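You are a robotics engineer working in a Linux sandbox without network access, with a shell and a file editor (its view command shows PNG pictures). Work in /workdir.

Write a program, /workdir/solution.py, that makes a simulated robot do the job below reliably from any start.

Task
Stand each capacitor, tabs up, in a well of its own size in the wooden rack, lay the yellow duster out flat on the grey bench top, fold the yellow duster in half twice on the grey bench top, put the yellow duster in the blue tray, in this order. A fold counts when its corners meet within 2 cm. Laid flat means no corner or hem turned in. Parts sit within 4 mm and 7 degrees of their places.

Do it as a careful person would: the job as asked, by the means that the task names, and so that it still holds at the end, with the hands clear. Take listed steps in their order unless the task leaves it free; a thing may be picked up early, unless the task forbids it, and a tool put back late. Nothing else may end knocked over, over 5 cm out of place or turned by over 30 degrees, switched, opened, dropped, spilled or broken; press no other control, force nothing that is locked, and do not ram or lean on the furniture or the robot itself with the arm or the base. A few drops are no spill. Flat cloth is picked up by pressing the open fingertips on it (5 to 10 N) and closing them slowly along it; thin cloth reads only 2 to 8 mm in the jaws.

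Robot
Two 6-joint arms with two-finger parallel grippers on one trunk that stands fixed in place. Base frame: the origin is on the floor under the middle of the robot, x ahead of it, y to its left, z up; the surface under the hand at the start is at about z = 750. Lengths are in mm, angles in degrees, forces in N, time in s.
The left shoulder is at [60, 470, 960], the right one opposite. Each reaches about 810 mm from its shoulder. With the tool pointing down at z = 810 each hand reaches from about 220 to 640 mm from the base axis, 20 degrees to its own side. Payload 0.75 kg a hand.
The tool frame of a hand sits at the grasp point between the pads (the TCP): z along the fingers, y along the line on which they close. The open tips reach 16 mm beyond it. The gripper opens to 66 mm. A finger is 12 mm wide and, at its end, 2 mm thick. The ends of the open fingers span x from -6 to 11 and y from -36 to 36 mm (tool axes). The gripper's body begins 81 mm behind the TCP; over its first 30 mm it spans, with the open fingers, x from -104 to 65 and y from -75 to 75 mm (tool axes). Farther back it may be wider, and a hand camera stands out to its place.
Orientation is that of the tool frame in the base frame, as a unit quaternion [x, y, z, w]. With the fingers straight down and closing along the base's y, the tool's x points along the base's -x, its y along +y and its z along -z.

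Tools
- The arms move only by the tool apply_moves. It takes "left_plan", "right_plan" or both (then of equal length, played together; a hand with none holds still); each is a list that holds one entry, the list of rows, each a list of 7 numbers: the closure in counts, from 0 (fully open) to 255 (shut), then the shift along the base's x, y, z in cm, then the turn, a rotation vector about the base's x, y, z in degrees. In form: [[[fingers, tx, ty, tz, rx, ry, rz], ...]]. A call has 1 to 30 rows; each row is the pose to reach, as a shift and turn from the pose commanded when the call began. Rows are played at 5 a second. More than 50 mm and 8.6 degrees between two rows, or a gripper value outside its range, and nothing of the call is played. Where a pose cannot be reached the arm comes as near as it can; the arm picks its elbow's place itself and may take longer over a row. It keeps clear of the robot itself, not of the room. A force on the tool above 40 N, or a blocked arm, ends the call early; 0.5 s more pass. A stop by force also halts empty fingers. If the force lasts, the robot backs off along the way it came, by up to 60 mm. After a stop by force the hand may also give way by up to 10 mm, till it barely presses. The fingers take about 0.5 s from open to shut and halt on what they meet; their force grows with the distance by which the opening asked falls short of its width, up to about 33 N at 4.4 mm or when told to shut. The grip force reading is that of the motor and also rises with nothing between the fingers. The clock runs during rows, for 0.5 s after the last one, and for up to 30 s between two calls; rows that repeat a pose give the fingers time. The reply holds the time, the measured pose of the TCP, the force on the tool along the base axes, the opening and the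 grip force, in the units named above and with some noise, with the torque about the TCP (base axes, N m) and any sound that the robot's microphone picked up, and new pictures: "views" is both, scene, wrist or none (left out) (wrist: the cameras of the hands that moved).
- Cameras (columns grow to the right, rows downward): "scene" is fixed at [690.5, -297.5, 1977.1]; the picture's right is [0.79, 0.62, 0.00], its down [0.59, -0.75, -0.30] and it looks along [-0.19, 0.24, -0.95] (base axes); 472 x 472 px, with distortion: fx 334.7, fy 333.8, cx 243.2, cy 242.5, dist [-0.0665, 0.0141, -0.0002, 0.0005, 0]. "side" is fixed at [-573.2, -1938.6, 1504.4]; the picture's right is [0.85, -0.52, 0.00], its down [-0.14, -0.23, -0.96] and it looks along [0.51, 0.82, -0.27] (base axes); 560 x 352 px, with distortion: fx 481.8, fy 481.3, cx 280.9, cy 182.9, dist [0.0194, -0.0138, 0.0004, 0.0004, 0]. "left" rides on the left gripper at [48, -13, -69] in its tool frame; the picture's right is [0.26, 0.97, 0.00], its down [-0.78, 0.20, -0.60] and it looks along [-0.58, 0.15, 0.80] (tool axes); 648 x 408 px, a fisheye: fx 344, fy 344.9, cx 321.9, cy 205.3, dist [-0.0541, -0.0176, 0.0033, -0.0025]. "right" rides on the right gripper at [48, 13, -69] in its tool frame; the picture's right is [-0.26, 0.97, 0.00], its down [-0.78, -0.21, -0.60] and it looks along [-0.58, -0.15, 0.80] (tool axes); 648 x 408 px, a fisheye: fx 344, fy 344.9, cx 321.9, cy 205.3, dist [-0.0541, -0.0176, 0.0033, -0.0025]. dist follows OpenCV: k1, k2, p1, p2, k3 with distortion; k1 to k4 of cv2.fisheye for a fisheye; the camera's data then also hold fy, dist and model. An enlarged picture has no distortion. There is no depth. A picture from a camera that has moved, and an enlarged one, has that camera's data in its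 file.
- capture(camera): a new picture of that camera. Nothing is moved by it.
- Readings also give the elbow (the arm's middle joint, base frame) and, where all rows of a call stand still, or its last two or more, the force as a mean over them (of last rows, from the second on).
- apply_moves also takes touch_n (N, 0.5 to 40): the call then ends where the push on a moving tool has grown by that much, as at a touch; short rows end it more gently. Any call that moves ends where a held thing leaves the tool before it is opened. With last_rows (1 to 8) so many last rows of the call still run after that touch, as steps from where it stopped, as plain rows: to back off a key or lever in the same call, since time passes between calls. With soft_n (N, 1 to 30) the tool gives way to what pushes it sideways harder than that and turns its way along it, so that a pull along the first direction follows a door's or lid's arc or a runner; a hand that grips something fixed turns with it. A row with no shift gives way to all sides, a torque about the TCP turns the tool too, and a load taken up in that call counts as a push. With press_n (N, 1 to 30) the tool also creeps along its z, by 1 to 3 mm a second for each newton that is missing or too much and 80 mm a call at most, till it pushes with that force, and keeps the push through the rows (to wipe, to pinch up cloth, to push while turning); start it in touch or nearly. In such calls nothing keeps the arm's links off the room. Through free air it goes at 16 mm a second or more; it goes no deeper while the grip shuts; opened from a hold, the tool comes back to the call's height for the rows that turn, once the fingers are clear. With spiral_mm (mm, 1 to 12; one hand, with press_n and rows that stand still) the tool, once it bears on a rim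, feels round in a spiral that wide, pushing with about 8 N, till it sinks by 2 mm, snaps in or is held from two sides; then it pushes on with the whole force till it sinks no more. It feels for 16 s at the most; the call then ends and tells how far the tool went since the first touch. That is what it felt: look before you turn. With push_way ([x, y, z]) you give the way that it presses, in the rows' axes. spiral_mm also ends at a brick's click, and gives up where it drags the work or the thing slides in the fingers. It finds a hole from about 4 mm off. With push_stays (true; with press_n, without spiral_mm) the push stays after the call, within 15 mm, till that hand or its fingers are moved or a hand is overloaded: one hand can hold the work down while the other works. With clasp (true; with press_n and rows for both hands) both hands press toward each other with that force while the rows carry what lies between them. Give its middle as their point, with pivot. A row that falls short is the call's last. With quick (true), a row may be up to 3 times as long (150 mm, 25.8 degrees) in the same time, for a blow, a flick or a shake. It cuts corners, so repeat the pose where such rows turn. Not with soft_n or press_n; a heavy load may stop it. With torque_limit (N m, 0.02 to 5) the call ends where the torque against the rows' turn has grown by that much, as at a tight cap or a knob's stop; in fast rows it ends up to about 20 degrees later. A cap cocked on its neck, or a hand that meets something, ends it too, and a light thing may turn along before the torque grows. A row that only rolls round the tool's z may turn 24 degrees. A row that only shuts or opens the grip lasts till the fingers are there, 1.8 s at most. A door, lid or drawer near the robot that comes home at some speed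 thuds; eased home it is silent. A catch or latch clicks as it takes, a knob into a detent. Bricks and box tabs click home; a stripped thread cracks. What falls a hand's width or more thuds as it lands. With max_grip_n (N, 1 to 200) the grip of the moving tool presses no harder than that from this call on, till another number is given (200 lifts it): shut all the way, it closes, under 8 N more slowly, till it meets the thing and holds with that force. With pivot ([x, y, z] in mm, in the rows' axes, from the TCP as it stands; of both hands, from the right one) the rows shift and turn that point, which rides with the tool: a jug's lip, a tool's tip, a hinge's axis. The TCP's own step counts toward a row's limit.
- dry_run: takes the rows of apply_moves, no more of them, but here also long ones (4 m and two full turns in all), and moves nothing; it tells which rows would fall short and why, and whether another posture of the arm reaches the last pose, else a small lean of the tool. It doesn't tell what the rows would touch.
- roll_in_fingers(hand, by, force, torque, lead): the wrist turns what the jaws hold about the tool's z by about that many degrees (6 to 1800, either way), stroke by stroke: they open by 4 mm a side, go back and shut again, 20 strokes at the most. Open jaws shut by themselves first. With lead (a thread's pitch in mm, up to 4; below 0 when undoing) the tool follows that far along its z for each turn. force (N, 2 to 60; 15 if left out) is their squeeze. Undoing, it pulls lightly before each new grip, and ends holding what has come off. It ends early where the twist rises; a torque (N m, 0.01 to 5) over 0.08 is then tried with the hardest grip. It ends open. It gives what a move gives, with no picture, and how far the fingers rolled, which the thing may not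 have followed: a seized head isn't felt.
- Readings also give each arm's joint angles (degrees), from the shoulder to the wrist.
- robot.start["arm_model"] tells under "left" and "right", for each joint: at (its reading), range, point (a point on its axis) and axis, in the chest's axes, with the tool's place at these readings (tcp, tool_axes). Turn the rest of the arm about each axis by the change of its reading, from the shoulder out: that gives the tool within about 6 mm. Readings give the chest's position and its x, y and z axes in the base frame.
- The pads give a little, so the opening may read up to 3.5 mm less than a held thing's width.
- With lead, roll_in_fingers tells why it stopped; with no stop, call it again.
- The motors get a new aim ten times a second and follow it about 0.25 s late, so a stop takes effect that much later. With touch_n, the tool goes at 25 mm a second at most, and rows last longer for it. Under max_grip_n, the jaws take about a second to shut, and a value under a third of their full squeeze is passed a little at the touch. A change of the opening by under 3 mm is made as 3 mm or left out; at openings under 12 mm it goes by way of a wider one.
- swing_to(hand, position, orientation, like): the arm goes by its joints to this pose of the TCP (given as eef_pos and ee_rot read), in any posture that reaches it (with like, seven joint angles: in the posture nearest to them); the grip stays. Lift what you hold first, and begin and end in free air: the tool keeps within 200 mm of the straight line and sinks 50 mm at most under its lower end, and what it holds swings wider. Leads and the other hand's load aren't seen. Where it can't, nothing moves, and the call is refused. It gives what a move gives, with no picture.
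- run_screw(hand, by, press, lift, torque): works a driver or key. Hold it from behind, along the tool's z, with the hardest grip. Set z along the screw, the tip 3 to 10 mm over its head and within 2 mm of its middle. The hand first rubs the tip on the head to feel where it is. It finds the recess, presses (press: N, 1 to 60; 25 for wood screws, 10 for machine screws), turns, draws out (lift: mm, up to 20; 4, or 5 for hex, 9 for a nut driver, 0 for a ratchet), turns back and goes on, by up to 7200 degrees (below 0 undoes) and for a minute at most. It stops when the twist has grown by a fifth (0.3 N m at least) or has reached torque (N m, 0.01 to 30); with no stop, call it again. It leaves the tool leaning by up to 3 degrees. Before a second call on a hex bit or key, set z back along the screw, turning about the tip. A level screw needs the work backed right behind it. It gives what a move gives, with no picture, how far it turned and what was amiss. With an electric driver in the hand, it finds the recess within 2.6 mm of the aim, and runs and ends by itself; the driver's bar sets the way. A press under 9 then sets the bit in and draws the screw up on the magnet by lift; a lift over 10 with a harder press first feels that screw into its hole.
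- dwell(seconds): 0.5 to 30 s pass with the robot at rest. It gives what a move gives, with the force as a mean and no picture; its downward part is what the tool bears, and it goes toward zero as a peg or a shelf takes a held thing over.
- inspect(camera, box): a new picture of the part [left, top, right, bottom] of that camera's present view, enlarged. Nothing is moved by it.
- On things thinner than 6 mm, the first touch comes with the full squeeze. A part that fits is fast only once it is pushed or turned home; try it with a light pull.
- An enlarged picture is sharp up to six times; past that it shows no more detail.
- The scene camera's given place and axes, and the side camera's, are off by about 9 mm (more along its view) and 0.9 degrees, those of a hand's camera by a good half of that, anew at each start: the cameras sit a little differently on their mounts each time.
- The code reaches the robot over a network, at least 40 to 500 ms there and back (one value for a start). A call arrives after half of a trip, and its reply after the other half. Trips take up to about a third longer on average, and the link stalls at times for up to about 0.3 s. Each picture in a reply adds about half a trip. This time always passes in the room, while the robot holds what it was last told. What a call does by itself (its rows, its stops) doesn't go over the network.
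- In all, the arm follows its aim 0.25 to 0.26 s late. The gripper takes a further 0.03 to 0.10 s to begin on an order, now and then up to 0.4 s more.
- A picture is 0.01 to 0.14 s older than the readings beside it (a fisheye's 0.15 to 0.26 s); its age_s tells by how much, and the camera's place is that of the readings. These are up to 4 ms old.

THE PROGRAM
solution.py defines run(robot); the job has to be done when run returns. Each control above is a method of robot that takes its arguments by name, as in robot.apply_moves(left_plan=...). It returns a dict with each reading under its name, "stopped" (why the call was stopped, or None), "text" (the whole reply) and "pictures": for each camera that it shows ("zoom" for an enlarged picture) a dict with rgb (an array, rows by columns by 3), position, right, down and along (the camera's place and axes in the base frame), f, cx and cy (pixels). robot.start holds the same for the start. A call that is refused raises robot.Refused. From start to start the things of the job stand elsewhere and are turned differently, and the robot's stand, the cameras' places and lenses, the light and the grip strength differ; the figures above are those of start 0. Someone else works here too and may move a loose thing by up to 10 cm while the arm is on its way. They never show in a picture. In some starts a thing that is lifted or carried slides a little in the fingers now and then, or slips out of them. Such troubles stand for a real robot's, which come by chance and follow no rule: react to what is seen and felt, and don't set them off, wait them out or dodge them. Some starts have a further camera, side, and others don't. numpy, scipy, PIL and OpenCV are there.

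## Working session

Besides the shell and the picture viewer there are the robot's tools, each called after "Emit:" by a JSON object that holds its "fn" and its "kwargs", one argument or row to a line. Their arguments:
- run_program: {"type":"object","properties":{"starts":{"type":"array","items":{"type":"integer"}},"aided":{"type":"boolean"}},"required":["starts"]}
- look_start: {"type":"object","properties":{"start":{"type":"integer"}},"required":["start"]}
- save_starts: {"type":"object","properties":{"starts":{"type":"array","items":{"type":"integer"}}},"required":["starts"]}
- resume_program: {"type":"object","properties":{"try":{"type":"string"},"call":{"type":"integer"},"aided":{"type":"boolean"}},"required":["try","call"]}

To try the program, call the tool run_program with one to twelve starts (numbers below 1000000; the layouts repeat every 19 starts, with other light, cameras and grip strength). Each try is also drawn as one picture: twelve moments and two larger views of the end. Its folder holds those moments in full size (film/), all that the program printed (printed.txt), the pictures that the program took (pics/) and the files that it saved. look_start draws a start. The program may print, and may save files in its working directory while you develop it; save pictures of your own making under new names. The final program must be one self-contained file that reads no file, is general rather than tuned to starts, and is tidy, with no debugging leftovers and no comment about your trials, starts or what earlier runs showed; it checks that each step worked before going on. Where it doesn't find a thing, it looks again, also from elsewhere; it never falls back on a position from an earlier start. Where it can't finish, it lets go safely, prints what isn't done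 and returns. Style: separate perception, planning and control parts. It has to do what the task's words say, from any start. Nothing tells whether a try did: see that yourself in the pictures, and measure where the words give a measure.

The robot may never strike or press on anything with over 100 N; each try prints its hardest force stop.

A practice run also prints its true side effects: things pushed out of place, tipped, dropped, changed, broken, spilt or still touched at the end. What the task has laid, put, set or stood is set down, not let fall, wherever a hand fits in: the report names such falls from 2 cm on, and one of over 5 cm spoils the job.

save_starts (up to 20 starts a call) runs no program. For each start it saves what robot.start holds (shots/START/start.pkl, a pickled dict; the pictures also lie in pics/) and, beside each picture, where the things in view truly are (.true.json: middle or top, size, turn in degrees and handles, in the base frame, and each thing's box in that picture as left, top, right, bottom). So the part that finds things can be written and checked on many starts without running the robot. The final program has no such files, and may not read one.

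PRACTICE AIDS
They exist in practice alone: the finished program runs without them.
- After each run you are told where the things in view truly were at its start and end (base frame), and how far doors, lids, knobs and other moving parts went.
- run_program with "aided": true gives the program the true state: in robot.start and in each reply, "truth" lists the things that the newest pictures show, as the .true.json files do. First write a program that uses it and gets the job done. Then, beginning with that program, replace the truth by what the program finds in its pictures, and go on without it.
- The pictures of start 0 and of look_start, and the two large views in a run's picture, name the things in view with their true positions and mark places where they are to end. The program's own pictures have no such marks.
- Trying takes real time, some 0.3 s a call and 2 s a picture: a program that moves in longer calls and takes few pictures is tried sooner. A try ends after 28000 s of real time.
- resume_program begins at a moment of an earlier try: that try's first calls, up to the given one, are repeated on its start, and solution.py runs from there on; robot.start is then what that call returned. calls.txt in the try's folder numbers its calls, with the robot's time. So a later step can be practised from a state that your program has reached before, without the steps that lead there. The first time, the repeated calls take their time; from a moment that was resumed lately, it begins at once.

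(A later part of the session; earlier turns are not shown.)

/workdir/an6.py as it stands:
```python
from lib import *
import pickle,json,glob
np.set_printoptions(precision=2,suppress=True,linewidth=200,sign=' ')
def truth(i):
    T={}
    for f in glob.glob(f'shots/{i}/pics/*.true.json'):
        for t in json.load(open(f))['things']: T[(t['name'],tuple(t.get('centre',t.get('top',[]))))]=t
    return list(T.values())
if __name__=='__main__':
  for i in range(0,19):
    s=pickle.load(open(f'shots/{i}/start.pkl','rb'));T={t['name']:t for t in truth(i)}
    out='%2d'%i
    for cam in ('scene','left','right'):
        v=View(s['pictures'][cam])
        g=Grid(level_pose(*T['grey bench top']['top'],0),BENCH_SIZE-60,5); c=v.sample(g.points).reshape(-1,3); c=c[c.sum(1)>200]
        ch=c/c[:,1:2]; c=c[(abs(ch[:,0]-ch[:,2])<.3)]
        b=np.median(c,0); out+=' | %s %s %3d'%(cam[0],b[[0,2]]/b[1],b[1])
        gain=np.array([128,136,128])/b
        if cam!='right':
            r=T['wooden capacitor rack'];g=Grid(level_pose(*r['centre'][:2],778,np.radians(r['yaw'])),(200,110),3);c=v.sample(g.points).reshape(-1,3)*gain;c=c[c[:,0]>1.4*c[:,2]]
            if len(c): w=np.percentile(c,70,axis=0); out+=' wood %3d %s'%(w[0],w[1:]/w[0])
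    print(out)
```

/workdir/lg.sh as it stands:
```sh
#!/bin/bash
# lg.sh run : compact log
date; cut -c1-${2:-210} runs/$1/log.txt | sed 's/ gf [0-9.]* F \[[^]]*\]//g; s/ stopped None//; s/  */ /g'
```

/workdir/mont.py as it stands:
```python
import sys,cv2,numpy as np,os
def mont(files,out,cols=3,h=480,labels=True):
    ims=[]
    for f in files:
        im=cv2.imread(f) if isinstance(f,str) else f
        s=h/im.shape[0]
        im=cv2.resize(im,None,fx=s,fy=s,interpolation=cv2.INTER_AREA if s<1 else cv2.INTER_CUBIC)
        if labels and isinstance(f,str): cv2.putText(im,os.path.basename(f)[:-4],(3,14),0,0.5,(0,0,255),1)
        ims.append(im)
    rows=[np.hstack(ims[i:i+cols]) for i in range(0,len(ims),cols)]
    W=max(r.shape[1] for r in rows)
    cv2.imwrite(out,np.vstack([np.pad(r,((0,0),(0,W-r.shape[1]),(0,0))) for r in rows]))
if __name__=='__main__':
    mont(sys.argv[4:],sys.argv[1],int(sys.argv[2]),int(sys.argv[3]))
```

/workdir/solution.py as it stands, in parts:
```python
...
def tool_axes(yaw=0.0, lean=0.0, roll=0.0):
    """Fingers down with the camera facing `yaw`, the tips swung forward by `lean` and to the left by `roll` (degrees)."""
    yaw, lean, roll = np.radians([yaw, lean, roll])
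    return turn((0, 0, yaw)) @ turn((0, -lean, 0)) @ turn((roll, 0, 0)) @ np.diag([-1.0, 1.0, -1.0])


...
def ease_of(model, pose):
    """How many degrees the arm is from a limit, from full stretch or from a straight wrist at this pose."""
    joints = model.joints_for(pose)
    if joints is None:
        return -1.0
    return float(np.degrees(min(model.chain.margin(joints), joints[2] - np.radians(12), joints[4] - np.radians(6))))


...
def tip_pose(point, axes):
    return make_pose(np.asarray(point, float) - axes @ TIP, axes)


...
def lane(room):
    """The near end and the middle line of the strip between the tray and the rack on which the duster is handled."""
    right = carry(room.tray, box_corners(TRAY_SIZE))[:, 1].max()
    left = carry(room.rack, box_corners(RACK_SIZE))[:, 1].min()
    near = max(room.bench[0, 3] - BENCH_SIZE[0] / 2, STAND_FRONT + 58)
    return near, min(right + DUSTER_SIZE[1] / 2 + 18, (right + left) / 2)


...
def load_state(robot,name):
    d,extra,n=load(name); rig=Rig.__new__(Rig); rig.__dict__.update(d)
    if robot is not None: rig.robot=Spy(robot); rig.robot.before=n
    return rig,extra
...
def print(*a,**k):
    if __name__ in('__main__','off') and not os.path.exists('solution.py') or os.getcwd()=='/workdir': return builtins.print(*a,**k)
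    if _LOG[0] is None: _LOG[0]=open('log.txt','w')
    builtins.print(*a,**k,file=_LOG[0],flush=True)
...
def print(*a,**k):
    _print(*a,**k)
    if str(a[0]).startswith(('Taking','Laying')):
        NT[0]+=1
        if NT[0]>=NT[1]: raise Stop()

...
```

```bash
cd /workdir && for s in 14 16; do echo "=== $s"; ./lg.sh 103_start$s 250 | sed -n '/STATE racked/,$p' | grep -v "follow_furn\|lowest_grips\|put_down\|hang_up" | sed 's/ call / /; s/, /,/g'; done; grep -h "Looking\|TROUBLE" runs/103_*/log.txt | grep -v "duster\|corner"
```

```text
=== 14
STATE racked 229 t 394.6 real 509
 look_at_duster 232 t 403.8 area 29.6 frame [279,168] [395,167]/0.30/1 truth [[514,96,751],[566,43,763],[295,78,752],[395,168,751]] spread 274
 lies_flat 232 t 403.8 False
 first_touch 232 t 403.8 left [384,131] yaw 8 lean 5
 pinch_up 239 t 424.6 L[386,130,765] 2.2 R[276,-440,1004] 66.0
 lowest_tip 248 t 445.5 [398,26,940] truth [399,27,939]
 lowest_tip 258 t 463.7 [397,27,937] truth [397,29,937]
 take_lowest_corner 261 t 471.3 L[394,44,1378] 2.2 R[397,49,951] 8.5
 hold_level 262 t 475.7 L[466,252,1061] 2.2 R[465,-147,1061] 8.8
 look_at_duster 267 t 481.0 area 56.4 frame [230,442] [490,-26]/0.95/1 [475,111]/0.84/1 truth [[491,-26,751],[257,-178,807],[476,111,753],[287,222,766]] spread 404
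 apex_touch 267 t 481.0 left [457,-36] yaw -51 lean 20
 drift [ 1. -1. 0.] cost 0.002
 aim 272 t 493.0 (True,['left [458,-37] yaw -51 lean 20'])
 pinch_up 279 t 510.9 L[461,-40,767] 3.2 R[278,-442,1005] 29.8
 lowest_tip 288 t 531.3 [390,29,925] truth [391,34,925]
 take_lowest_corner 291 t 537.8 L[395,42,1379] 3.2 R[370,42,941] 1.5
 hold_level 292 t 543.1 L[464,256,1056] 3.2 R[463,-149,1061] 1.2
 look_at_duster 297 t 548.4 area 50.6 frame [220,346] [490,-51]/0.96/2 [231,-9]/0.78/2 truth [[284,215,758],[231,-7,746],[263,-203,809],[490,-52,753]] spread 422
 apex_touch 297 t 548.4 left [456,-59] yaw -56 lean 26
 drift [ 3. 0. 0.] cost 0.005
 aim 302 t 561.7 (True,['left [459,-59] yaw -56 lean 26'])
 pinch_up 308 t 574.2 L[462,-62,770] 1.8 R[281,-438,1005] 30.2
 lowest_tip 317 t 594.9 [422,45,915] truth [423,46,915]
 take_lowest_corner 320 t 603.2 L[397,42,1376] 1.8 R[427,65,931] 2.0
 hold_level 321 t 608.4 L[464,261,1059] 1.8 R[466,-155,1063] 2.0
 look_at_duster 326 t 613.6 area 59.9 frame [242,397] [494,111]/0.92/3 [464,-51]/0.69/1 [324,210]/0.48/1 truth [[464,-51,751],[268,-201,765],[493,110,754],[243,232,769]] spread 433
 apex_touch 326 t 613.6 right [459,116] yaw 59 lean 44
 drift [-1. -1. 0.] cost 0.014
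 aim 330 t 622.8 (True,['right [458,115] yaw 59 lean 44'])
 pinch_up 336 t 635.3 L[267,212,781] 1.8 R[454,122,766] 2.8
STATE 01_take_by_short_edge 336 t 635.3 real 1072
 raise_edge 337 t 641.1 L[257,130,1148] 1.8 R[259,-62,1154] 2.5
 * raise_edge 338 [[203,142,778],[279,-130,812],[272,-58,1154],[258,138,1116]] L[257,130,1148] 1.8 R[259,-62,1154] 2.5
 open_pleats 345 t 662.5 L[604,142,799] 43.8 R[609,-81,802] 44.0
 look_at_duster 348 t 667.0 area 113.3 frame [393,298] [260,-118]/0.96/2 [254,179]/0.94/2 [652,-100]/0.90/2 truth [[255,179,754],[260,-118,751],[653,-98,752],[614,182,751]] spread 485
 drag 353 t 681.4 L[619,139,800] 39.8 R[612,-70,797] 40.0
 lay_away 353 t 681.4 L[619,139,800] 39.8 R[612,-70,797] 40.0
 look_at_duster 356 t 685.9 area 116.3 frame [399,297] [263,-119]/0.95/1 [254,177]/0.95/1 [659,-105]/0.95/2 [642,187]/0.90/2 truth [[255,178,754],[263,-119,751],[660,-103,751],[641,188,751]] spread 493
 lies_flat 356 t 685.9 True
STATE 02_lay_out_flat 356 t 685.9 real 1215
 look_at_duster 359 t 688.7 area 116.3 frame [398,297] [659,-105]/0.95/2 [254,177]/0.95/1 [263,-120]/0.95/1 [642,187]/0.90/2 truth [[255,178,754],[263,-119,751],[660,-103,751],[641,188,751]] spread 493
 lies_flat 359 t 688.7 True
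 first_fold_touches 359 t 688.7 ['left [451,168] yaw -88 lean 12','right [459,-100] yaw 92 lean 12']
 drift [ 0. 0. 0.] cost 0.003
 drift [ 0. -1. 0.] cost 0.002
 aim 362 t 695.2 (True,['left [451,168] yaw -88 lean 12','right [459,-101] yaw 92 lean 12'])
 gathered L[453,163,756] 2.5 R[462,-95,758] 2.5
 pinch_up 368 t 708.6 L[450,163,767] 2.5 R[458,-98,764] 2.5
 # fold_away x [245,248,250,251] y [183,-110,-106,181] z [771,767,766,780] spread 293 2.5 2.5 top 
 # fold_away x [294,294,296,298] y [184,-113,-112,181] z [762,753,751,754] spread 297 2.5 2.5 top 
STATE 03_fold_away 374 t 723.1 real 1357
 look_at_duster 377 t 728.2 area 58.5 frame [201,299] [290,185]/0.94/2 [491,181]/0.92/1 [294,-113]/0.87/1 [486,-113]/0.86/2 truth [[294,184,762],[294,-112,753],[296,-112,751],[298,181,754]] spread 296
 lies_halved 377 t 728.2 True
 second_fold_touches 377 t 728.2 ['left [447,35] yaw -0 lean 3','right [291,36] yaw -0 lean 22']
 drift [ 3. 0. 0.] cost 0.004
 drift [ 1. 0. 0.] cost 0.003
 aim 380 t 734.3 (True,['left [450,35] yaw -0 lean 3','right [292,36] yaw -0 lean 22'])
 gathered L[452,32,762] 2.8 R[297,33,765] 41.5
 aim_inside_edge 388 t 749.9 ('right [309,36] yaw -0 lean 22','right [343,35] yaw -0 lean 22')
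 gathered L[490,34,771] 2.5 R[351,37,755] 8.8
 pinch_up 395 t 761.8 L[490,34,771] 2.5 R[347,30,756] 8.8
 # fold_rightward x [315,313,398,404] y [166,143,119,185] z [785,782,751,751] spread 105 2.8 2.5 top 
 # fold_rightward x [288,301,392,408] y [94,91,111,154] z [753,751,751,761] spread 135 2.5 2.8 top 
STATE 04_fold_rightward 402 t 775.7 real 1522
 look_at_duster 405 t 780.8 area 29.5 frame [201,181] [289,95]/0.93/1 [506,-8]/0.67/4 [318,-44]/0.64/1 [489,131]/0.43/4 [407,156]/0.10/2 truth [[288,95,755],[301,91,751],[392,112,751],[407,155,760]] spread 134
 lies_quartered 405 t 780.8 False
 lies_quartered 405 t 780.8 True
 crease_touch 405 t 780.8 right [412,-27] yaw 100 lean 12
 aim_inside_edge 408 t 788.6 ('right [412,-27] yaw 100 lean 12','right [411,-20] yaw 100 lean 12')
 gathered L[258,499,1027] 29.5 R[417,-11,765] 3.2
 pinch_up 416 t 807.0 L[258,499,1027] 29.5 R[407,-18,759] 3.2
 # draw_into_tray x [342,403,417,429] y [-210,-167,-142,-140] z [757,756,755,772] spread 113 29.5 3.2 top 
 open_pleats 423 t 821.0 L[258,499,1027] 29.5 R[444,-313,801] 54.0
 look_at_duster 426 t 826.1 area 28.1 frame [201,184] [338,-202]/0.77/2 [533,-322]/0.33/1 [542,-180]/0.13/1 [360,-301]/0.03/0 truth [[337,-202,756],[404,-165,755],[417,-141,755],[428,-140,770]] spread 111
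 lies_quartered 426 t 826.1 False
 lies_quartered 426 t 826.1 True
DONE
 # END x [337,404,417,428] y [-202,-165,-141,-140] z [756,755,755,770] spread 111 29.5 54.0 top 
STATE end 427 t 826.1 real 1660
=== 16
STATE racked 220 t 318.3 real 440
 look_at_duster 223 t 325.4 area 29.7 frame [278,170] [349,172]/0.41/0 truth [[467,98,751],[520,45,763],[248,81,752],[349,171,751]] spread 274
 lies_flat 223 t 325.4 False
 first_touch 223 t 325.4 left [338,135] yaw 8 lean 5
 pinch_up 230 t 340.4 L[340,137,763] 2.2 R[278,-440,1005] 65.9
 lowest_tip 239 t 359.2 [418,54,945] truth [419,55,944]
 lowest_tip 249 t 375.2 [427,63,945] truth [428,61,945]
 lowest_tip 259 t 389.7 [426,63,942] truth [424,58,940]
 take_lowest_corner TROUBLE the fingers miss the lowest corner 263 t 398.0
Taking the duster up anew: the fingers miss the lowest corner.
 look_at_duster 272 t 418.4 area 39.1 frame [347,144] [388,-54]/0.65/1 [538,-21]/0.22/2 [541,2]/0.14/3 [274,206]/0.12/3 [229,143]/0.05/4 truth [[386,-58,751],[493,-26,751],[340,135,751],[301,125,763]] spread 244
 lies_flat 272 t 418.4 False
 far_corner_touches 272 t 418.4 None
 first_touch 272 t 418.4 right [399,-18] yaw -352 lean 5
 pinch_up 279 t 432.8 L[258,501,1024] 30.2 R[403,-17,766] 9.0
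 lowest_tip 288 t 451.1 [412,12,939] truth [413,13,936]
 take_lowest_corner 291 t 457.7 L[419,-14,956] 1.8 R[395,0,1380] 9.0
 hold_level 292 t 462.1 L[456,256,1060] 1.7 R[456,-137,1061] 9.0
 look_at_duster 297 t 466.9 area 57.2 frame [242,365] [488,-34]/0.82/3 truth [[251,-194,773],[486,-33,751],[248,243,808],[359,71,751]] spread 438
 apex_touch 297 t 466.9 left [456,-47] yaw -46 lean 23
 drift None cost 0.035
 aim 302 t 477.1 (False,['left [456,-47] yaw -46 lean 23'])
Taking the duster up anew: the duster is not where it was.
 look_at_duster 305 t 481.9 area 63.2 frame [245,463] [487,-34]/0.83/3 truth [[277,-203,755],[486,-33,751],[246,262,763],[359,71,751]] spread 467
 lies_flat 305 t 481.9 False
 far_corner_touches 305 t 481.9 None
 first_touch 305 t 481.9 right [454,-16] yaw 36 lean 8
 pinch_up 312 t 498.4 L[257,500,1027] 43.7 R[457,-14,765] 2.0
 lowest_tip 321 t 516.9 [346,-8,944] truth [346,-9,938]
 take_lowest_corner 324 t 522.8 L[346,-25,957] 1.5 R[395,-2,1382] 2.0
 hold_level 325 t 527.3 L[455,259,1060] 1.5 R[455,-139,1060] 1.8
 look_at_duster 330 t 532.1 area 55.1 frame [215,412] [446,99]/0.95/3 [445,-83]/0.95/3 truth [[445,-86,751],[281,-165,783],[445,98,759],[245,248,785]] spread 415
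 apex_touch 330 t 532.1 right [412,106] yaw 57 lean 32
 drift [-2. -4. 0.] cost 0.018
 aim 335 t 541.9 (True,['right [410,102] yaw 57 lean 32'])
 pinch_up 341 t 553.9 L[258,500,1025] 29.5 R[413,105,768] 2.2
 lowest_tip 350 t 572.1 [331,9,933] truth [332,14,929]
 take_lowest_corner 353 t 578.0 L[336,-15,948] 1.4 R[394,-1,1383] 2.2
 hold_level 354 t 583.5 L[456,263,1059] 1.3 R[456,-144,1062] 2.2
 look_at_duster 359 t 588.4 area 55.9 frame [264,323] [435,-33]/0.95/2 [461,95]/0.90/5 [272,-151]/0.45/1 [218,-114]/-0.04/0 truth [[244,262,797],[459,91,760],[275,-164,777],[435,-33,752]] spread 428
 apex_touch 359 t 588.4 left [401,-40] yaw -56 lean 20
 drift [ 1. -3. 0.] cost 0.005
 aim 363 t 595.4 (True,['left [402,-43] yaw -56 lean 20'])
 pinch_up 369 t 606.4 L[404,-49,765] 1.5 R[258,-162,790] 2.2
STATE 01_take_by_short_edge 369 t 606.4 real 1124
 raise_edge 370 t 611.6 L[248,135,1149] 1.5 R[248,-56,1150] 2.2
 * raise_edge 371 [[279,179,786],[271,-99,793],[272,-55,1154],[265,148,1137]] L[248,135,1149] 1.5 R[248,-56,1150] 2.2
 open_pleats 378 t 630.3 L[595,156,796] 44.4 R[598,-73,799] 43.8
 look_at_duster 381 t 634.6 area 113.6 frame [390,296] [633,-105]/0.92/2 [247,-111]/0.91/4 [242,181]/0.89/2 [630,175]/0.61/3 truth [[245,179,757],[249,-114,751],[636,-106,751],[631,174,754]] spread 484
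 drag 386 t 646.2 L[596,162,794] 40.5 R[600,-84,799] 39.8
 lay_away 386 t 646.2 L[596,162,794] 40.5 R[600,-84,799] 39.8
 look_at_duster 389 t 650.5 area 115.1 frame [394,297] [241,181]/0.94/2 [253,-110]/0.91/4 [643,-99]/0.87/1 [636,189]/0.85/2 truth [[245,179,757],[256,-112,751],[645,-100,751],[636,188,754]] spread 488
 lies_flat 389 t 650.5 True
STATE 02_lay_out_flat 389 t 650.5 real 1257
 look_at_duster 392 t 652.2 area 115.1 frame [394,297] [241,181]/0.94/2 [253,-110]/0.92/4 [643,-99]/0.86/1 [636,190]/0.86/3 truth [[245,179,757],[256,-112,751],[645,-100,751],[636,188,754]] spread 488
 lies_flat 392 t 652.2 True
 first_fold_touches 392 t 652.2 ['left [438,176] yaw -88 lean 12','right [446,-93] yaw 92 lean 12']
 drift [ 0. -1. 0.] cost 0.002
 drift [-1. -3. 0.] cost 0.003
 aim 395 t 658.0 (True,['left [438,175] yaw -88 lean 12','right [445,-96] yaw 92 lean 12'])
 gathered L[440,169,755] 2.2 R[447,-93,755] 2.2
 pinch_up 404 t 672.6 L[437,171,763] 2.2 R[447,-91,767] 2.2
 # fold_away x [249,268,271,271] y [186,-103,-103,181] z [769,774,767,771] spread 291 2.2 2.2 top 
 # fold_away x [295,299,300,298] y [189,-104,-107,183] z [757,751,751,751] spread 296 2.2 2.2 top 
STATE 03_fold_away 410 t 685.3 real 1376
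 look_at_duster 413 t 690.1 area 57.3 frame [198,297] [292,190]/0.93/2 [297,-106]/0.89/5 [488,-108]/0.85/2 [489,188]/0.85/1 truth [[295,188,756],[298,-104,751],[300,-107,751],[298,183,751]] spread 295
 lies_halved 413 t 690.1 True
 second_fold_touches 413 t 690.1 ['left [446,41] yaw -1 lean 3','right [292,43] yaw -1 lean 22']
 drift [ 2. -1. 0.] cost 0.009
 drift [-1. -2. 0.] cost 0.003
 aim 416 t 695.2 (True,['left [448,40] yaw -1 lean 3','right [291,41] yaw -1 lean 22'])
 gathered L[451,40,756] 2.0 R[298,41,768] 41.3
 aim_inside_edge 424 t 708.5 ('right [308,41] yaw -1 lean 22','right [334,40] yaw -1 lean 22')
 gathered L[486,41,761] 2.0 R[341,43,759] 2.7
 pinch_up 431 t 724.6 L[486,41,761] 2.0 R[338,39,766] 2.7
 # fold_rightward x [307,325,454,416] y [178,155,24,176] z [783,775,751,751] spread 215 2.0 2.7 top 
 # fold_rightward x [311,333,459,424] y [135,132,5,172] z [751,756,751,752] spread 197 1.8 2.7 top 
STATE 04_fold_rightward 438 t 735.8 real 1542
 look_at_duster 441 t 740.6 area 32.3 frame [236,180] [311,-9]/0.90/2 [310,136]/0.77/2 [425,174]/0.63/2 truth [[309,134,751],[332,133,755],[458,6,751],[424,172,751]] spread 196
 lies_quartered 441 t 740.6 False
 lies_quartered 441 t 740.6 True
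 crease_touch 441 t 740.6 right [429,-8] yaw 91 lean 12
 aim_inside_edge 443 t 745.3 ('right [429,-8] yaw 91 lean 12','right [428,0] yaw 91 lean 12')
 gathered L[258,500,1026] 29.8 R[430,7,757] 2.9
 pinch_up 449 t 756.3 L[258,500,1026] 29.8 R[429,5,766] 2.9
 # draw_into_tray x [351,390,419,447] y [-150,-156,-126,-83] z [755,768,751,751] spread 117 29.8 2.9 top 
 open_pleats 456 t 769.4 L[258,500,1026] 29.8 R[404,-301,801] 54.5
 look_at_duster 459 t 774.3 area 31.4 frame [187,232] [448,-80]/0.61/1 [323,-147]/0.48/1 [304,-255]/0.45/1 [463,-300]/0.31/2 truth [[358,-143,755],[395,-156,768],[420,-126,751],[445,-85,751]] spread 104
 lies_quartered 459 t 774.3 False
 lies_quartered 459 t 774.3 False
Laying the duster out anew: it has come unfolded.
GAVE UP 
 # END x [358,395,420,445] y [-143,-156,-126,-85] z [755,768,751,751] spread 104 29.8 54.5 top 
STATE end 460 t 774.3 real 1639
Looking round again: the scene camera does not show the rack.
  carry_capacitor TROUBLE stopped in row 6 (left hand): the held thing left the tool; the commanded pose is now the measured one call 140 t 203.4
  stand_in_well TROUBLE stopped in row 6 (left hand): the held thing left the tool; the commanded pose is now the measured one call 140 t 203.4
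Looking again: stopped in row 6 (left hand): the held thing left the tool; the commanded pose is now the measured one.
```

```bash
cd /workdir
ls runs/103_start14/ runs/103_start14/pics | head -150 | tr '\n' ' '; python3 mont.py v/a.png 4 330 runs/103_start{5,10,14,16}/z*press_on.png runs/103_start{5,10,14,16}/z*pinch_up.png
```

```text
runs/103_start14/: 01_take_by_short_edge.pkl 02_lay_out_flat.pkl 03_fold_away.pkl 04_fold_rightward.pkl calls.txt end.pkl film film.png log.txt pics printed.txt racked.pkl solution.py surveyed.pkl z0391_press_on.png z0396_pinch_up.png  runs/103_start14/pics: 000_left.json 000_left.png 000_right.json 000_right.png 000_scene.json 000_scene.png 000_side.json 000_side.png 005_scene.json 005_scene.png 006_scene.json 006_scene.png 007_zoom.json 007_zoom.png 009_left.json 009_left.png 010_zoom.json 010_zoom.png 013_left.json 013_left.png 014_zoom.json 014_zoom.png 016_left.json 016_left.png 017_zoom.json 017_zoom.png 020_left.json 020_left.png 021_zoom.json 021_zoom.png 022_scene.json 022_scene.png 024_left.json 024_left.png 027_left.json 027_left.png 029_left.json 029_left.png 032_left.json 032_left.png 034_left.json 034_left.png 037_left.json 037_left.png 041_right.json 041_right.png 042_zoom.json 042_zoom.png 044_right.json 044_right.png 045_zoom.json 045_zoom.png 048_right.json 048_right.png 049_zoom.json 049_zoom.png 051_right.json 051_right.png 052_zoom.json 052_zoom.png 055_right.json 055_right.png 056_zoom.json 056_zoom.png 058_right.json 058_right.png 059_zoom.json 059_zoom.png 062_right.json 062_right.png 063_zoom.json 063_zoom.png 066_scene.json 066_scene.png 067_zoom.json 067_zoom.png 068_scene.json 068_scene.png 069_scene.json 069_scene.png 070_zoom.json 070_zoom.png 071_zoom.json 071_zoom.png 072_zoom.json 072_zoom.png 073_zoom.json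 073_zoom.png 076_left.json 076_left.png 081_left.json 081_left.png 083_left.json 083_left.png 096_left.json 096_left.png 099_left.json 099_left.png 102_left.json 102_left.png 110_left.json 110_left.png 114_left.json 114_left.png 116_left.json 116_left.png 128_left.json 128_left.png 134_left.json 134_left.png 137_left.json 137_left.png 139_left.json 139_left.png 140_scene.json 140_scene.png 141_zoom.json 141_zoom.png 143_left.json 143_left.png 155_left.json 155_left.png 158_left.json 158_left.png 160_left.json 160_left.png 169_left.json 169_left.png 178_left.json 178_left.png 190_left.json 
```

View /workdir/v/a.png

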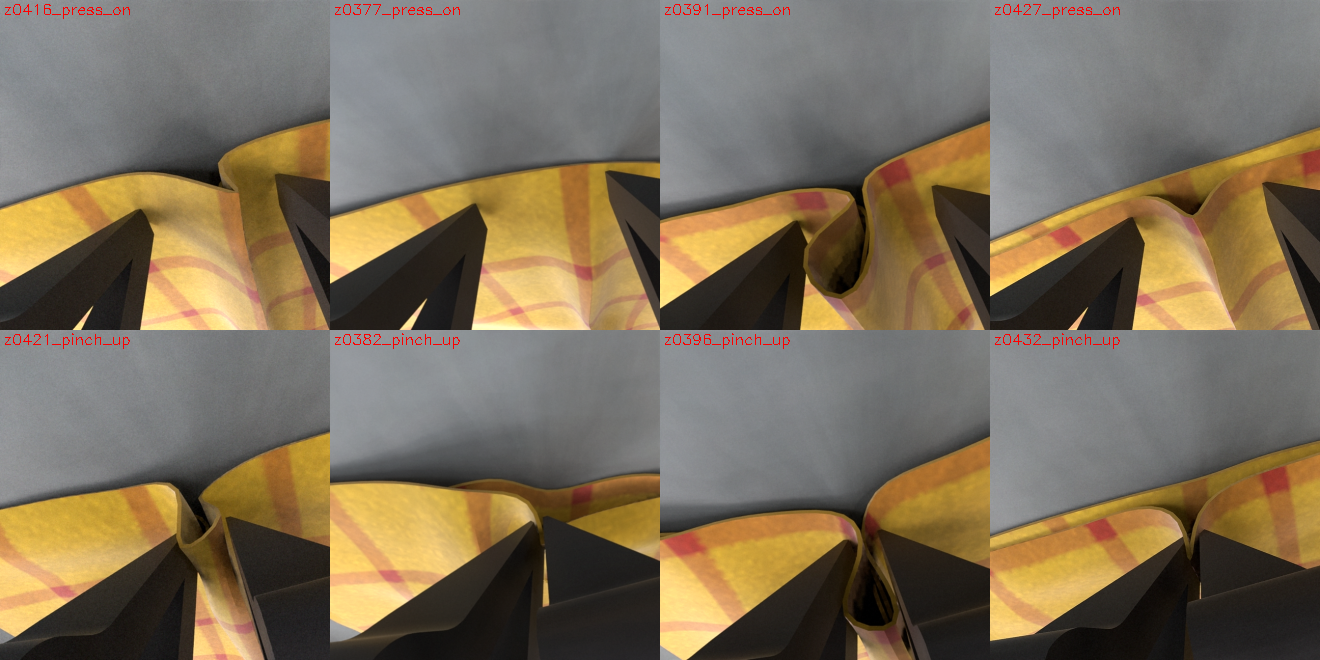

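```bash
cd /workdir && for s in 3 5 14; do echo "== $s"; grep "follow_furn" runs/103_start$s/log.txt | awk '{$1="";print}' | tr '\n' ';' | cut -c1-900; echo; done; ls runs/103_start3/pics | grep png | sed -n '60,200p' | tr '\n' ' '; head -c 600 runs/103_start3/calls.txt; grep -n "" runs/103_start3/calls.txt | sed -n '270,283p' | cut -c1-200
```

```text
== 3
 call 209 t 304.1 ([452, -242], [536, 399]); call 215 t 311.4 ([452, -242], [536, 399]); call 282 t 453.6 ([452, -242], [536, 399]); call 363 t 621.8 ([402, -228], [536, 399]); call 371 t 638.2 ([402, -228], [536, 399]); call 382 t 661.5 ([402, -228], [536, 399]);

== 5
 call 201 t 372.8 ([452, -251], [634, 300]); call 207 t 381.9 ([452, -251], [634, 300]); call 283 t 565.1 ([452, -251], [634, 300]); call 291 t 584.8 ([452, -251], [634, 300]); call 366 t 771.0 ([389, -234], [634, 300]); call 374 t 790.6 ([389, -234], [634, 300]); call 379 t 794.4 ([389, -234], [634, 300]); call 399 t 835.4 ([389, -234], [634, 300]); call 429 t 891.7 ([389, -234], [634, 300]); call 447 t 934.8 ([389, -234], [634, 300]);

== 14
 call 225 t 394.6 ([451, -245], [546, 326]); call 231 t 403.8 ([451, -245], [546, 326]); call 347 t 667.0 ([451, -245], [546, 326]); call 355 t 685.9 ([451, -245], [546, 326]); call 358 t 688.7 ([451, -245], [546, 326]); call 376 t 728.2 ([451, -245], [546, 326]); call 404 t 780.8 ([451, -245], [546, 326]); call 425 t 826.1 ([451, -245], [546, 326]);

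162_left.png 174_left.png 177_left.png 179_left.png 189_left.png 193_left.png 195_left.png 204_left.png 214_left.png 217_left.png 219_left.png 228_left.png 230_left.png 233_left.png 235_left.png 237_left.png 239_left.png 241_scene.png 242_zoom.png 243_zoom.png 244_zoom.png 245_zoom.png 247_scene.png 248_zoom.png 261_right.png 264_right.png 266_right.png 272_scene.png 273_zoom.png 274_left.png 275_right.png 280_left.png 292_right.png 295_right.png 297_right.png 303_scene.png 304_zoom.png 305_left.png 306_right.png 310_right.png 319_scene.png 320_zoom.png 333_right.png 335_right.png 337_right.png 344_scene.png 345_zoom.png 346_left.png 347_right.png 352_left.png 366_right.png 368_right.png 370_right.png 377_scene.png 378_zoom.png 379_left.png 380_right.png 384_right.png 395_zoom.png 405_scene.png 406_zoom.png 413_scene.png 414_zoom.png 424_scene.png 425_zoom.png 437_left.png 440_left.png 442_left.png 448_left.png 450_left.png 452_left.png 458_left.png 460_left.png 462_left.png 468_scene.png 1 0.8 s swing_to
2 1.6 s swing_to
3 5.8 s apply_moves
4 5.9 s capture
5 8.1 s capture
6 8.5 s inspect
7 10.7 s apply_moves
8 10.7 s capture
9 11.0 s inspect
10 13.1 s apply_moves
11 13.2 s capture
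12 13.4 s inspect
13 15.8 s apply_moves
14 15.9 s capture
15 16.1 s inspect
16 18.7 s apply_moves
17 18.8 s capture
18 19.0 s inspect
19 19.6 s capture
20 23.9 s apply_moves
21 24.0 s capture
22 26.6 s apply_moves
23 26.6 s capture
24 29.2 s apply_moves
25 29.3 s capture
26 31.8 s apply_moves
27 31.8 s capture
28 34.2 s apply_moves
29 34.3 s capture
30 36.5 s apply_moves
31 36.6 s capture
32 40.3 s a270:270 426.0 s capture
271:271 427.1 s apply_moves
272:272 428.9 s apply_moves
273:273 432.3 s apply_moves
274:274 432.4 s capture
275:275 433.9 s apply_moves
276:276 438.3 s apply_moves
277:277 443.0 s apply_moves
278:278 447.4 s apply_moves
279:279 448.4 s apply_moves
280:280 450.1 s apply_moves
281:281 453.6 s apply_moves
282:282 453.7 s capture
283:283 453.9 s inspect
```

View /workdir/runs/103_start5/film.png

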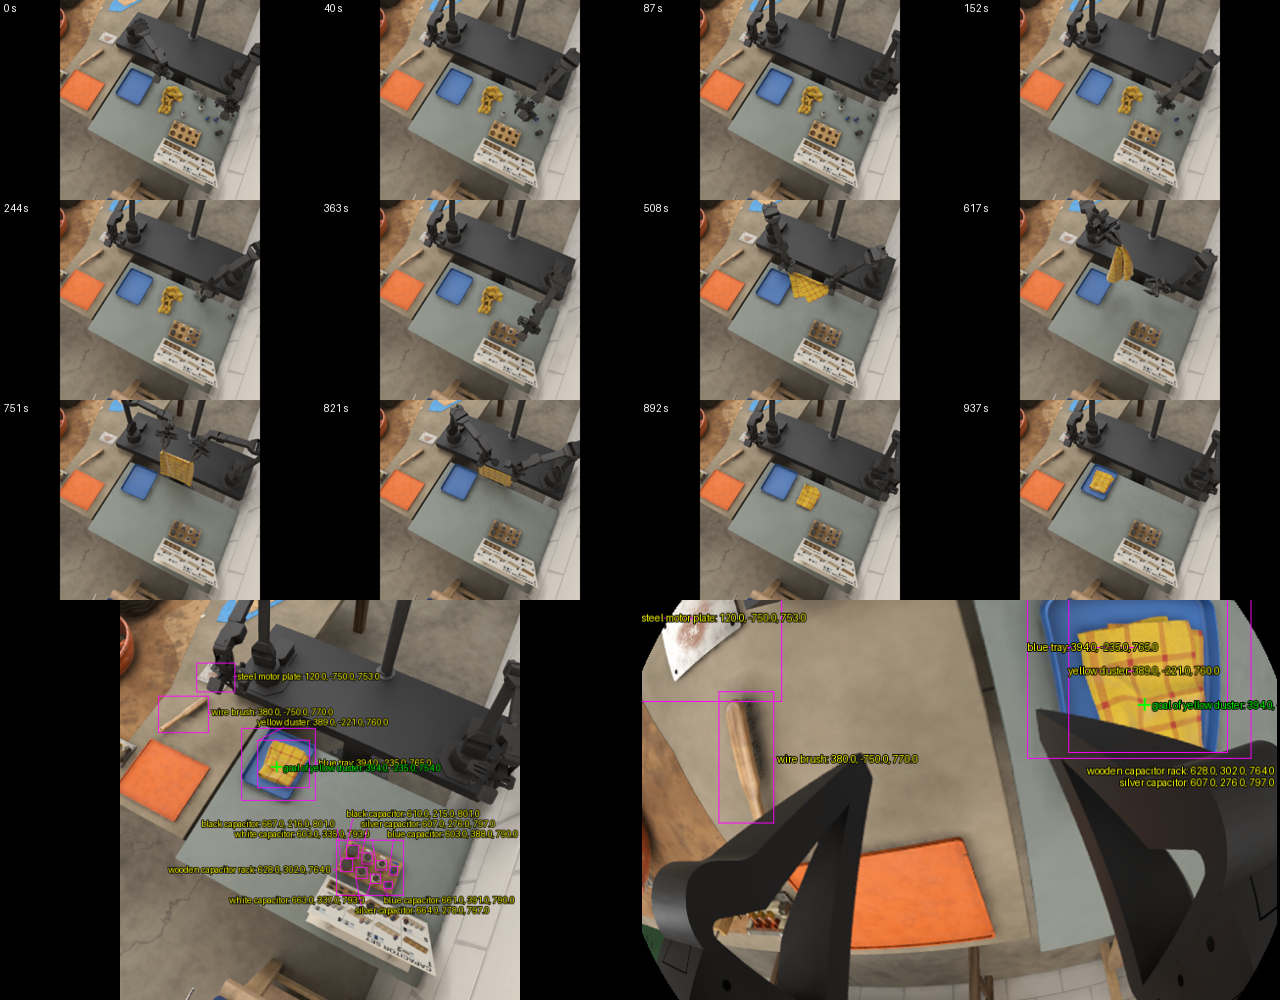

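```bash
cd /workdir && ls runs/103_start5/pics | grep "scene.png\|zoom.png" | sed -n '22,60p' | tr '\n' ' '; python3 mont.py v/a.png 5 300 runs/103_start3/pics/{320_zoom,344_scene,377_scene,395_zoom,405_scene}.png runs/103_start3/pics/{345_zoom,378_zoom,380_right,384_right,406_zoom}.png
```

```text
071_zoom.png 072_zoom.png 190_scene.png 191_zoom.png 236_scene.png 237_zoom.png 238_zoom.png 239_zoom.png 240_zoom.png 242_scene.png 243_zoom.png 267_scene.png 268_zoom.png 298_scene.png 299_zoom.png 314_zoom.png 323_scene.png 324_zoom.png 331_scene.png 332_zoom.png 354_scene.png 355_zoom.png 384_scene.png 385_zoom.png 399_zoom.png 409_scene.png 410_zoom.png 417_scene.png 418_zoom.png 422_scene.png 423_zoom.png 436_scene.png 438_scene.png 442_scene.png 443_zoom.png 459_zoom.png 464_zoom.png 466_scene.png 468_scene.png 
```

View /workdir/v/a.png

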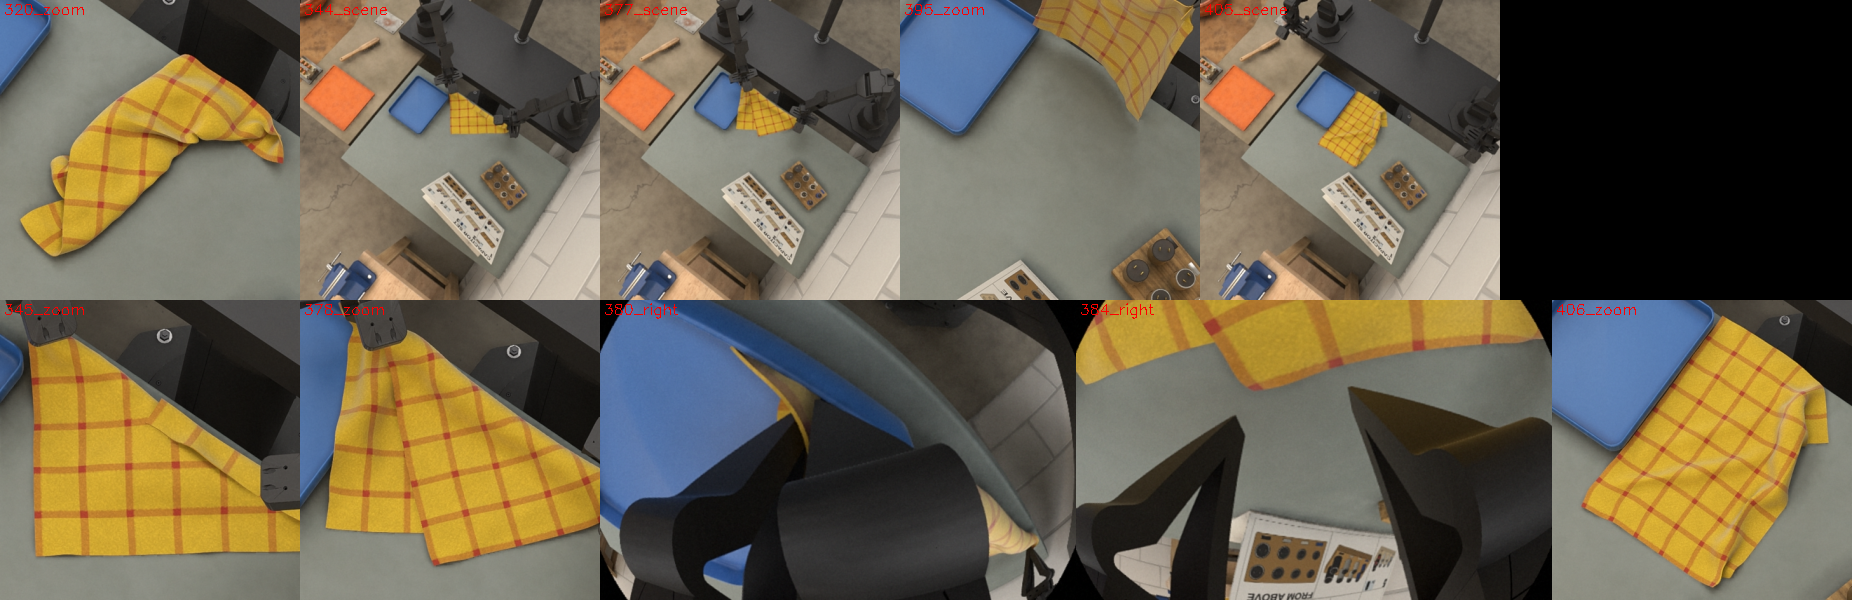

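```bash
cd /workdir && ls runs/103_start16/pics | grep png | sed -n '72,100p' | tr '\n' ' '; python3 mont.py v/a.png 3 330 runs/103_start3/pics/{437,440,442}_left.png $(ls runs/103_start16/pics/2[5-9]*_right.png | head -9)
```

```text
183_scene.png 184_zoom.png 185_zoom.png 186_zoom.png 187_zoom.png 189_left.png 193_left.png 195_left.png 205_left.png 208_left.png 211_left.png 220_left.png 223_left.png 225_left.png 235_left.png 237_left.png 239_left.png 241_left.png 244_left.png 246_left.png 248_scene.png 249_zoom.png 250_zoom.png 251_zoom.png 252_zoom.png 254_scene.png 255_zoom.png 268_right.png 270_right.png 
```

View /workdir/v/a.png

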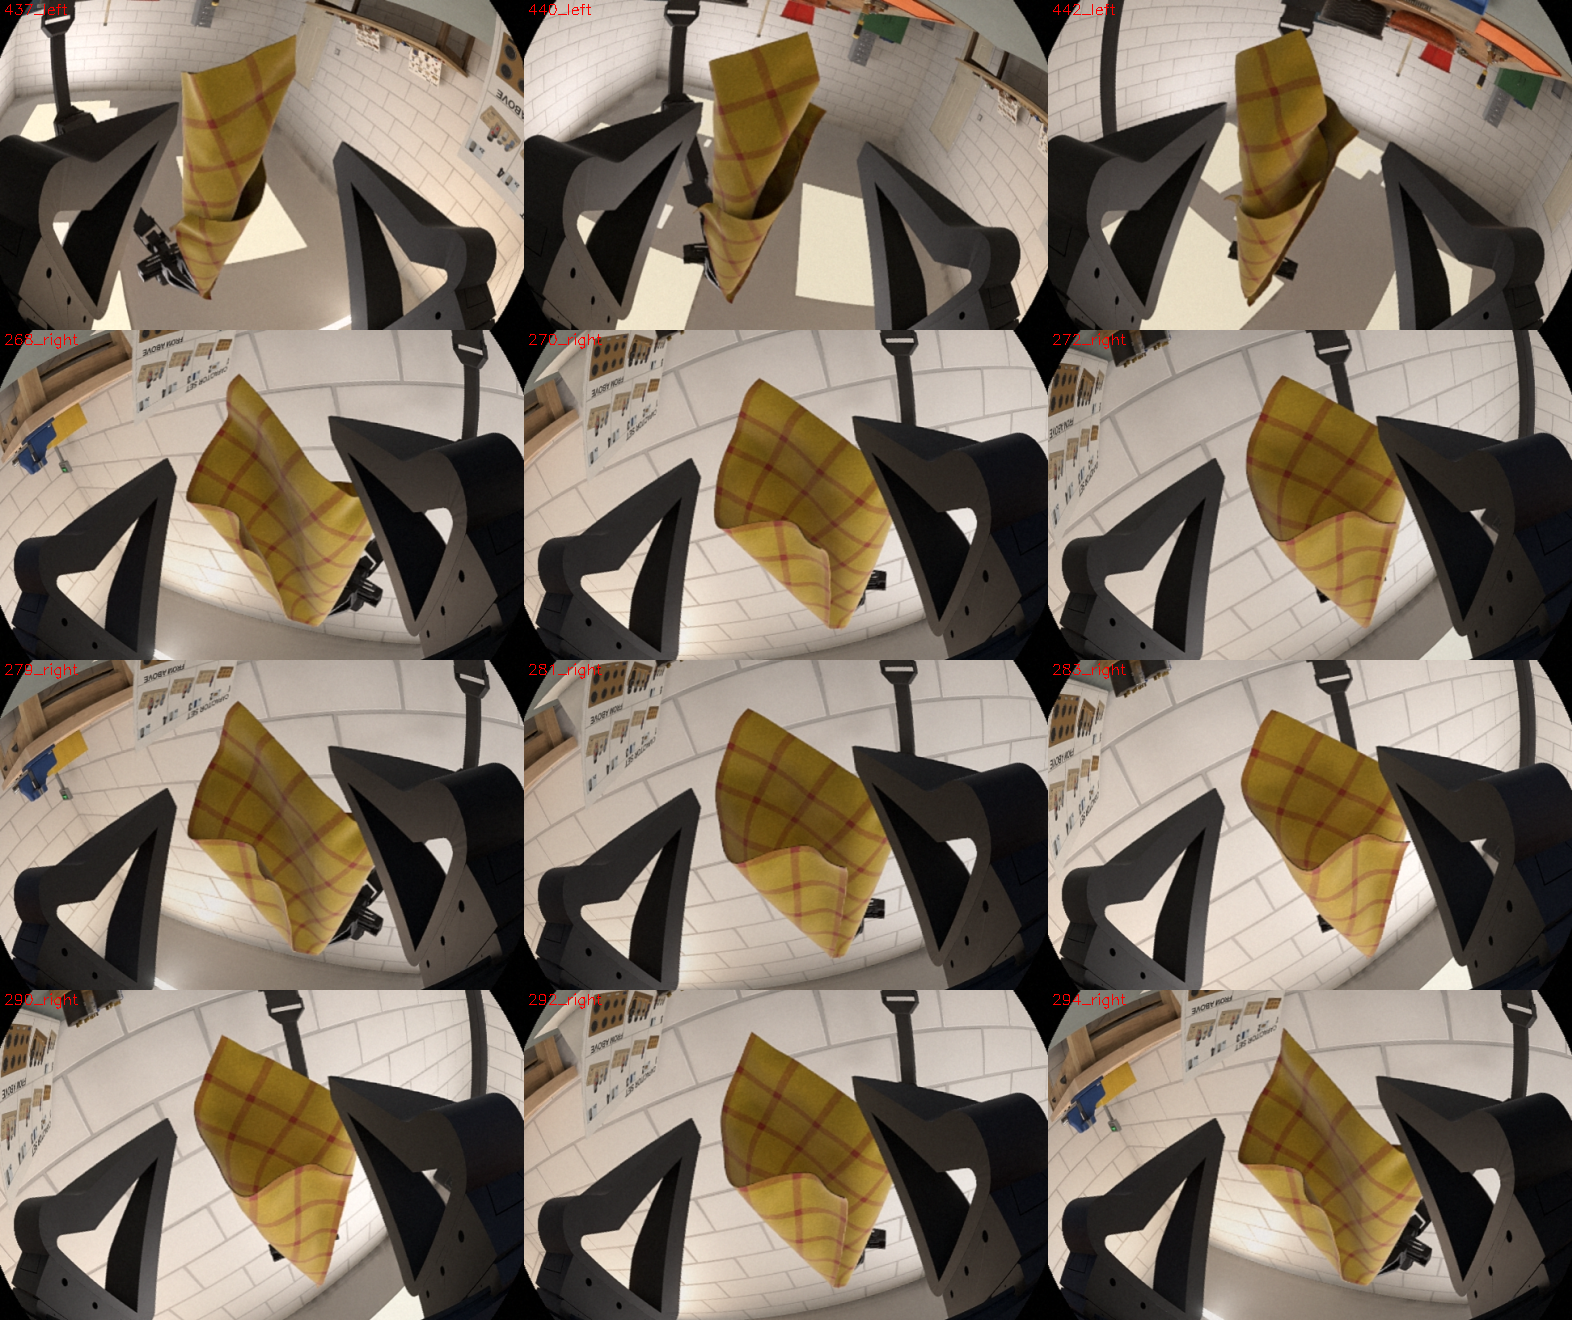

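```bash
cd /workdir && grep -n "def second_fold_touches" -A12 runs/078_start13/solution.py; grep -n "def fold_rightward" -A22 runs/078_start13/solution.py; grep -n "^def run" -A30 runs/078_start13/solution.py | tail -32; cat > an76.py <<'EOF'
from off import *
rig,E=load_state(None,'runs/103_start3/racked.pkl'); room=E['room']
for arm in rig.arms:
  for lean in (85,70):
    out=[]
    for yaw in range(-20,150,10):
        p=tip_pose((395.0, lane(room)[1] + 25 * (arm.sign - 0.6), 1380.0), tool_axes(-yaw * arm.sign, lean))
        out.append((yaw,round(ease_of(arm.model,p))))
    print(arm.side,lean,out)
EOF
python3 an76.py
```

```text
1624:def second_fold_touches(room, arms, footprint):
1625-    """Pinches through both layers, at the middle of the first crease and at that of the open edge."""
1626-    far, near = footprint.halving_points(footprint.frame()[0][:3, 1], (17, 15))
1627-    yaw = degrees_of(far - near)
1628-    return pair_fitted(room, ([Touch(arms[0], far, yaw, 3.0, 60.0), Touch(arms[1], near, yaw, lean, 60.0)]
1629-                              for lean in (22.0, 26.0, 30.0, 34.0)), 0)
1630-
1631-
1632-def crease_routes(room, touches, travel, path):
1633-    """Routes for the hands that hold a crease which is to be laid down in the direction `travel`.
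1634-
1635-    A stop of the path has x, y and z of the crease's middle, how far each hand's fingers are tilted back, and the share
1636-    of their lean that the hands keep.
2568:def fold_rightward(rig, room, footprint):
2569-    """Lifts the halved duster by the middles of its crease and its open edge, and lays it down toward the tray."""
2570-    touches = second_fold_touches(room, rig.arms, footprint)
2571-    aim(rig, touches, footprint)
2572-    pinch_up(rig, touches, 9)
2573-    (x, y, _), middle = (rig.left.tip + rig.right.tip) / 2, lane(room)[1]
2574-    path = [(x, middle + aside, *rest) for aside, *rest in SECOND_LAY]
2575-    carry_duster(rig, crease_routes(room, touches, RIGHT, [(x, y, 790, 0, 0, 1), (x, y + 5, 830, 0, 5, 1), (x, y + 30, 915, 0, 15, 1), *path[:3]]), 110)
2576-    carry_duster(rig, crease_routes(room, touches, RIGHT, path[2:]), 100)
2577-    release(rig, *rig.arms)
2578-
2579-
2580-def draw_into_tray(rig, room):
2581-    arm = rig.right
2582-    footprint = look_at_duster(rig, room, CLOTH_Z + 7)
2583-    touch = crease_touch(room, arm, footprint)
2584-    aim(rig, [touch], footprint)
2585-    pinch_up(rig, [touch], 9)
2586-    carry_duster(rig, {arm: tray_route(room, arm)}, 110)
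2587-    rig.grip({arm: 20.0})
2588-    lift_off(rig, arm)
2589-
2590-import pickle, time, os
2753:def run(robot):
2754-    k=ticket(); begin(robot,'053_start13/dragged'); gauge(); print('variant',k)
2755-    fp=look_at_duster(rig,room)
2756-    fp=[lambda:fold1(fp,-15.3,laypath(0,0),9,47.,rows=8),lambda:fold1(fp,1,laypath(17,58),9,47.,rows=8)][k](); save('folded'); c=tc()
2757-    if np.abs(c[[3,2],1]-c[[0,1],1]).mean()>8 or (c[[3,2],0]-c[[0,1],0]).mean()<-12: return
2758-    fold2(fp,6.5,48.,[11,9]); look_at_duster(rig,room,CLOTH_Z+5); save('folded2')
left 85 [(-20, -1), (-10, -1), (0, -1), (10, 17), (20, 34), (30, 40), (40, 30), (50, 25), (60, 28), (70, 37), (80, 37), (90, 24), (100, -1), (110, -1), (120, -1), (130, -1), (140, -1)]
left 70 [(-20, -1), (-10, -1), (0, -1), (10, -1), (20, -1), (30, -1), (40, 8), (50, 14), (60, 11), (70, -1), (80, -1), (90, -1), (100, -1), (110, -1), (120, -1), (130, -1), (140, -1)]
right 85 [(-20, -1), (-10, -1), (0, -1), (10, -1), (20, -1), (30, 24), (40, 33), (50, 33), (60, 33), (70, 32), (80, 23), (90, -1), (100, -1), (110, -1), (120, -1), (130, -1), (140, -1)]
right 70 [(-20, -1), (-10, -1), (0, -1), (10, -1), (20, -1), (30, -1), (40, -1), (50, -1), (60, -1), (70, -1), (80, -1), (90, -1), (100, -1), (110, -1), (120, -1), (130, -1), (140, -1)]
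```

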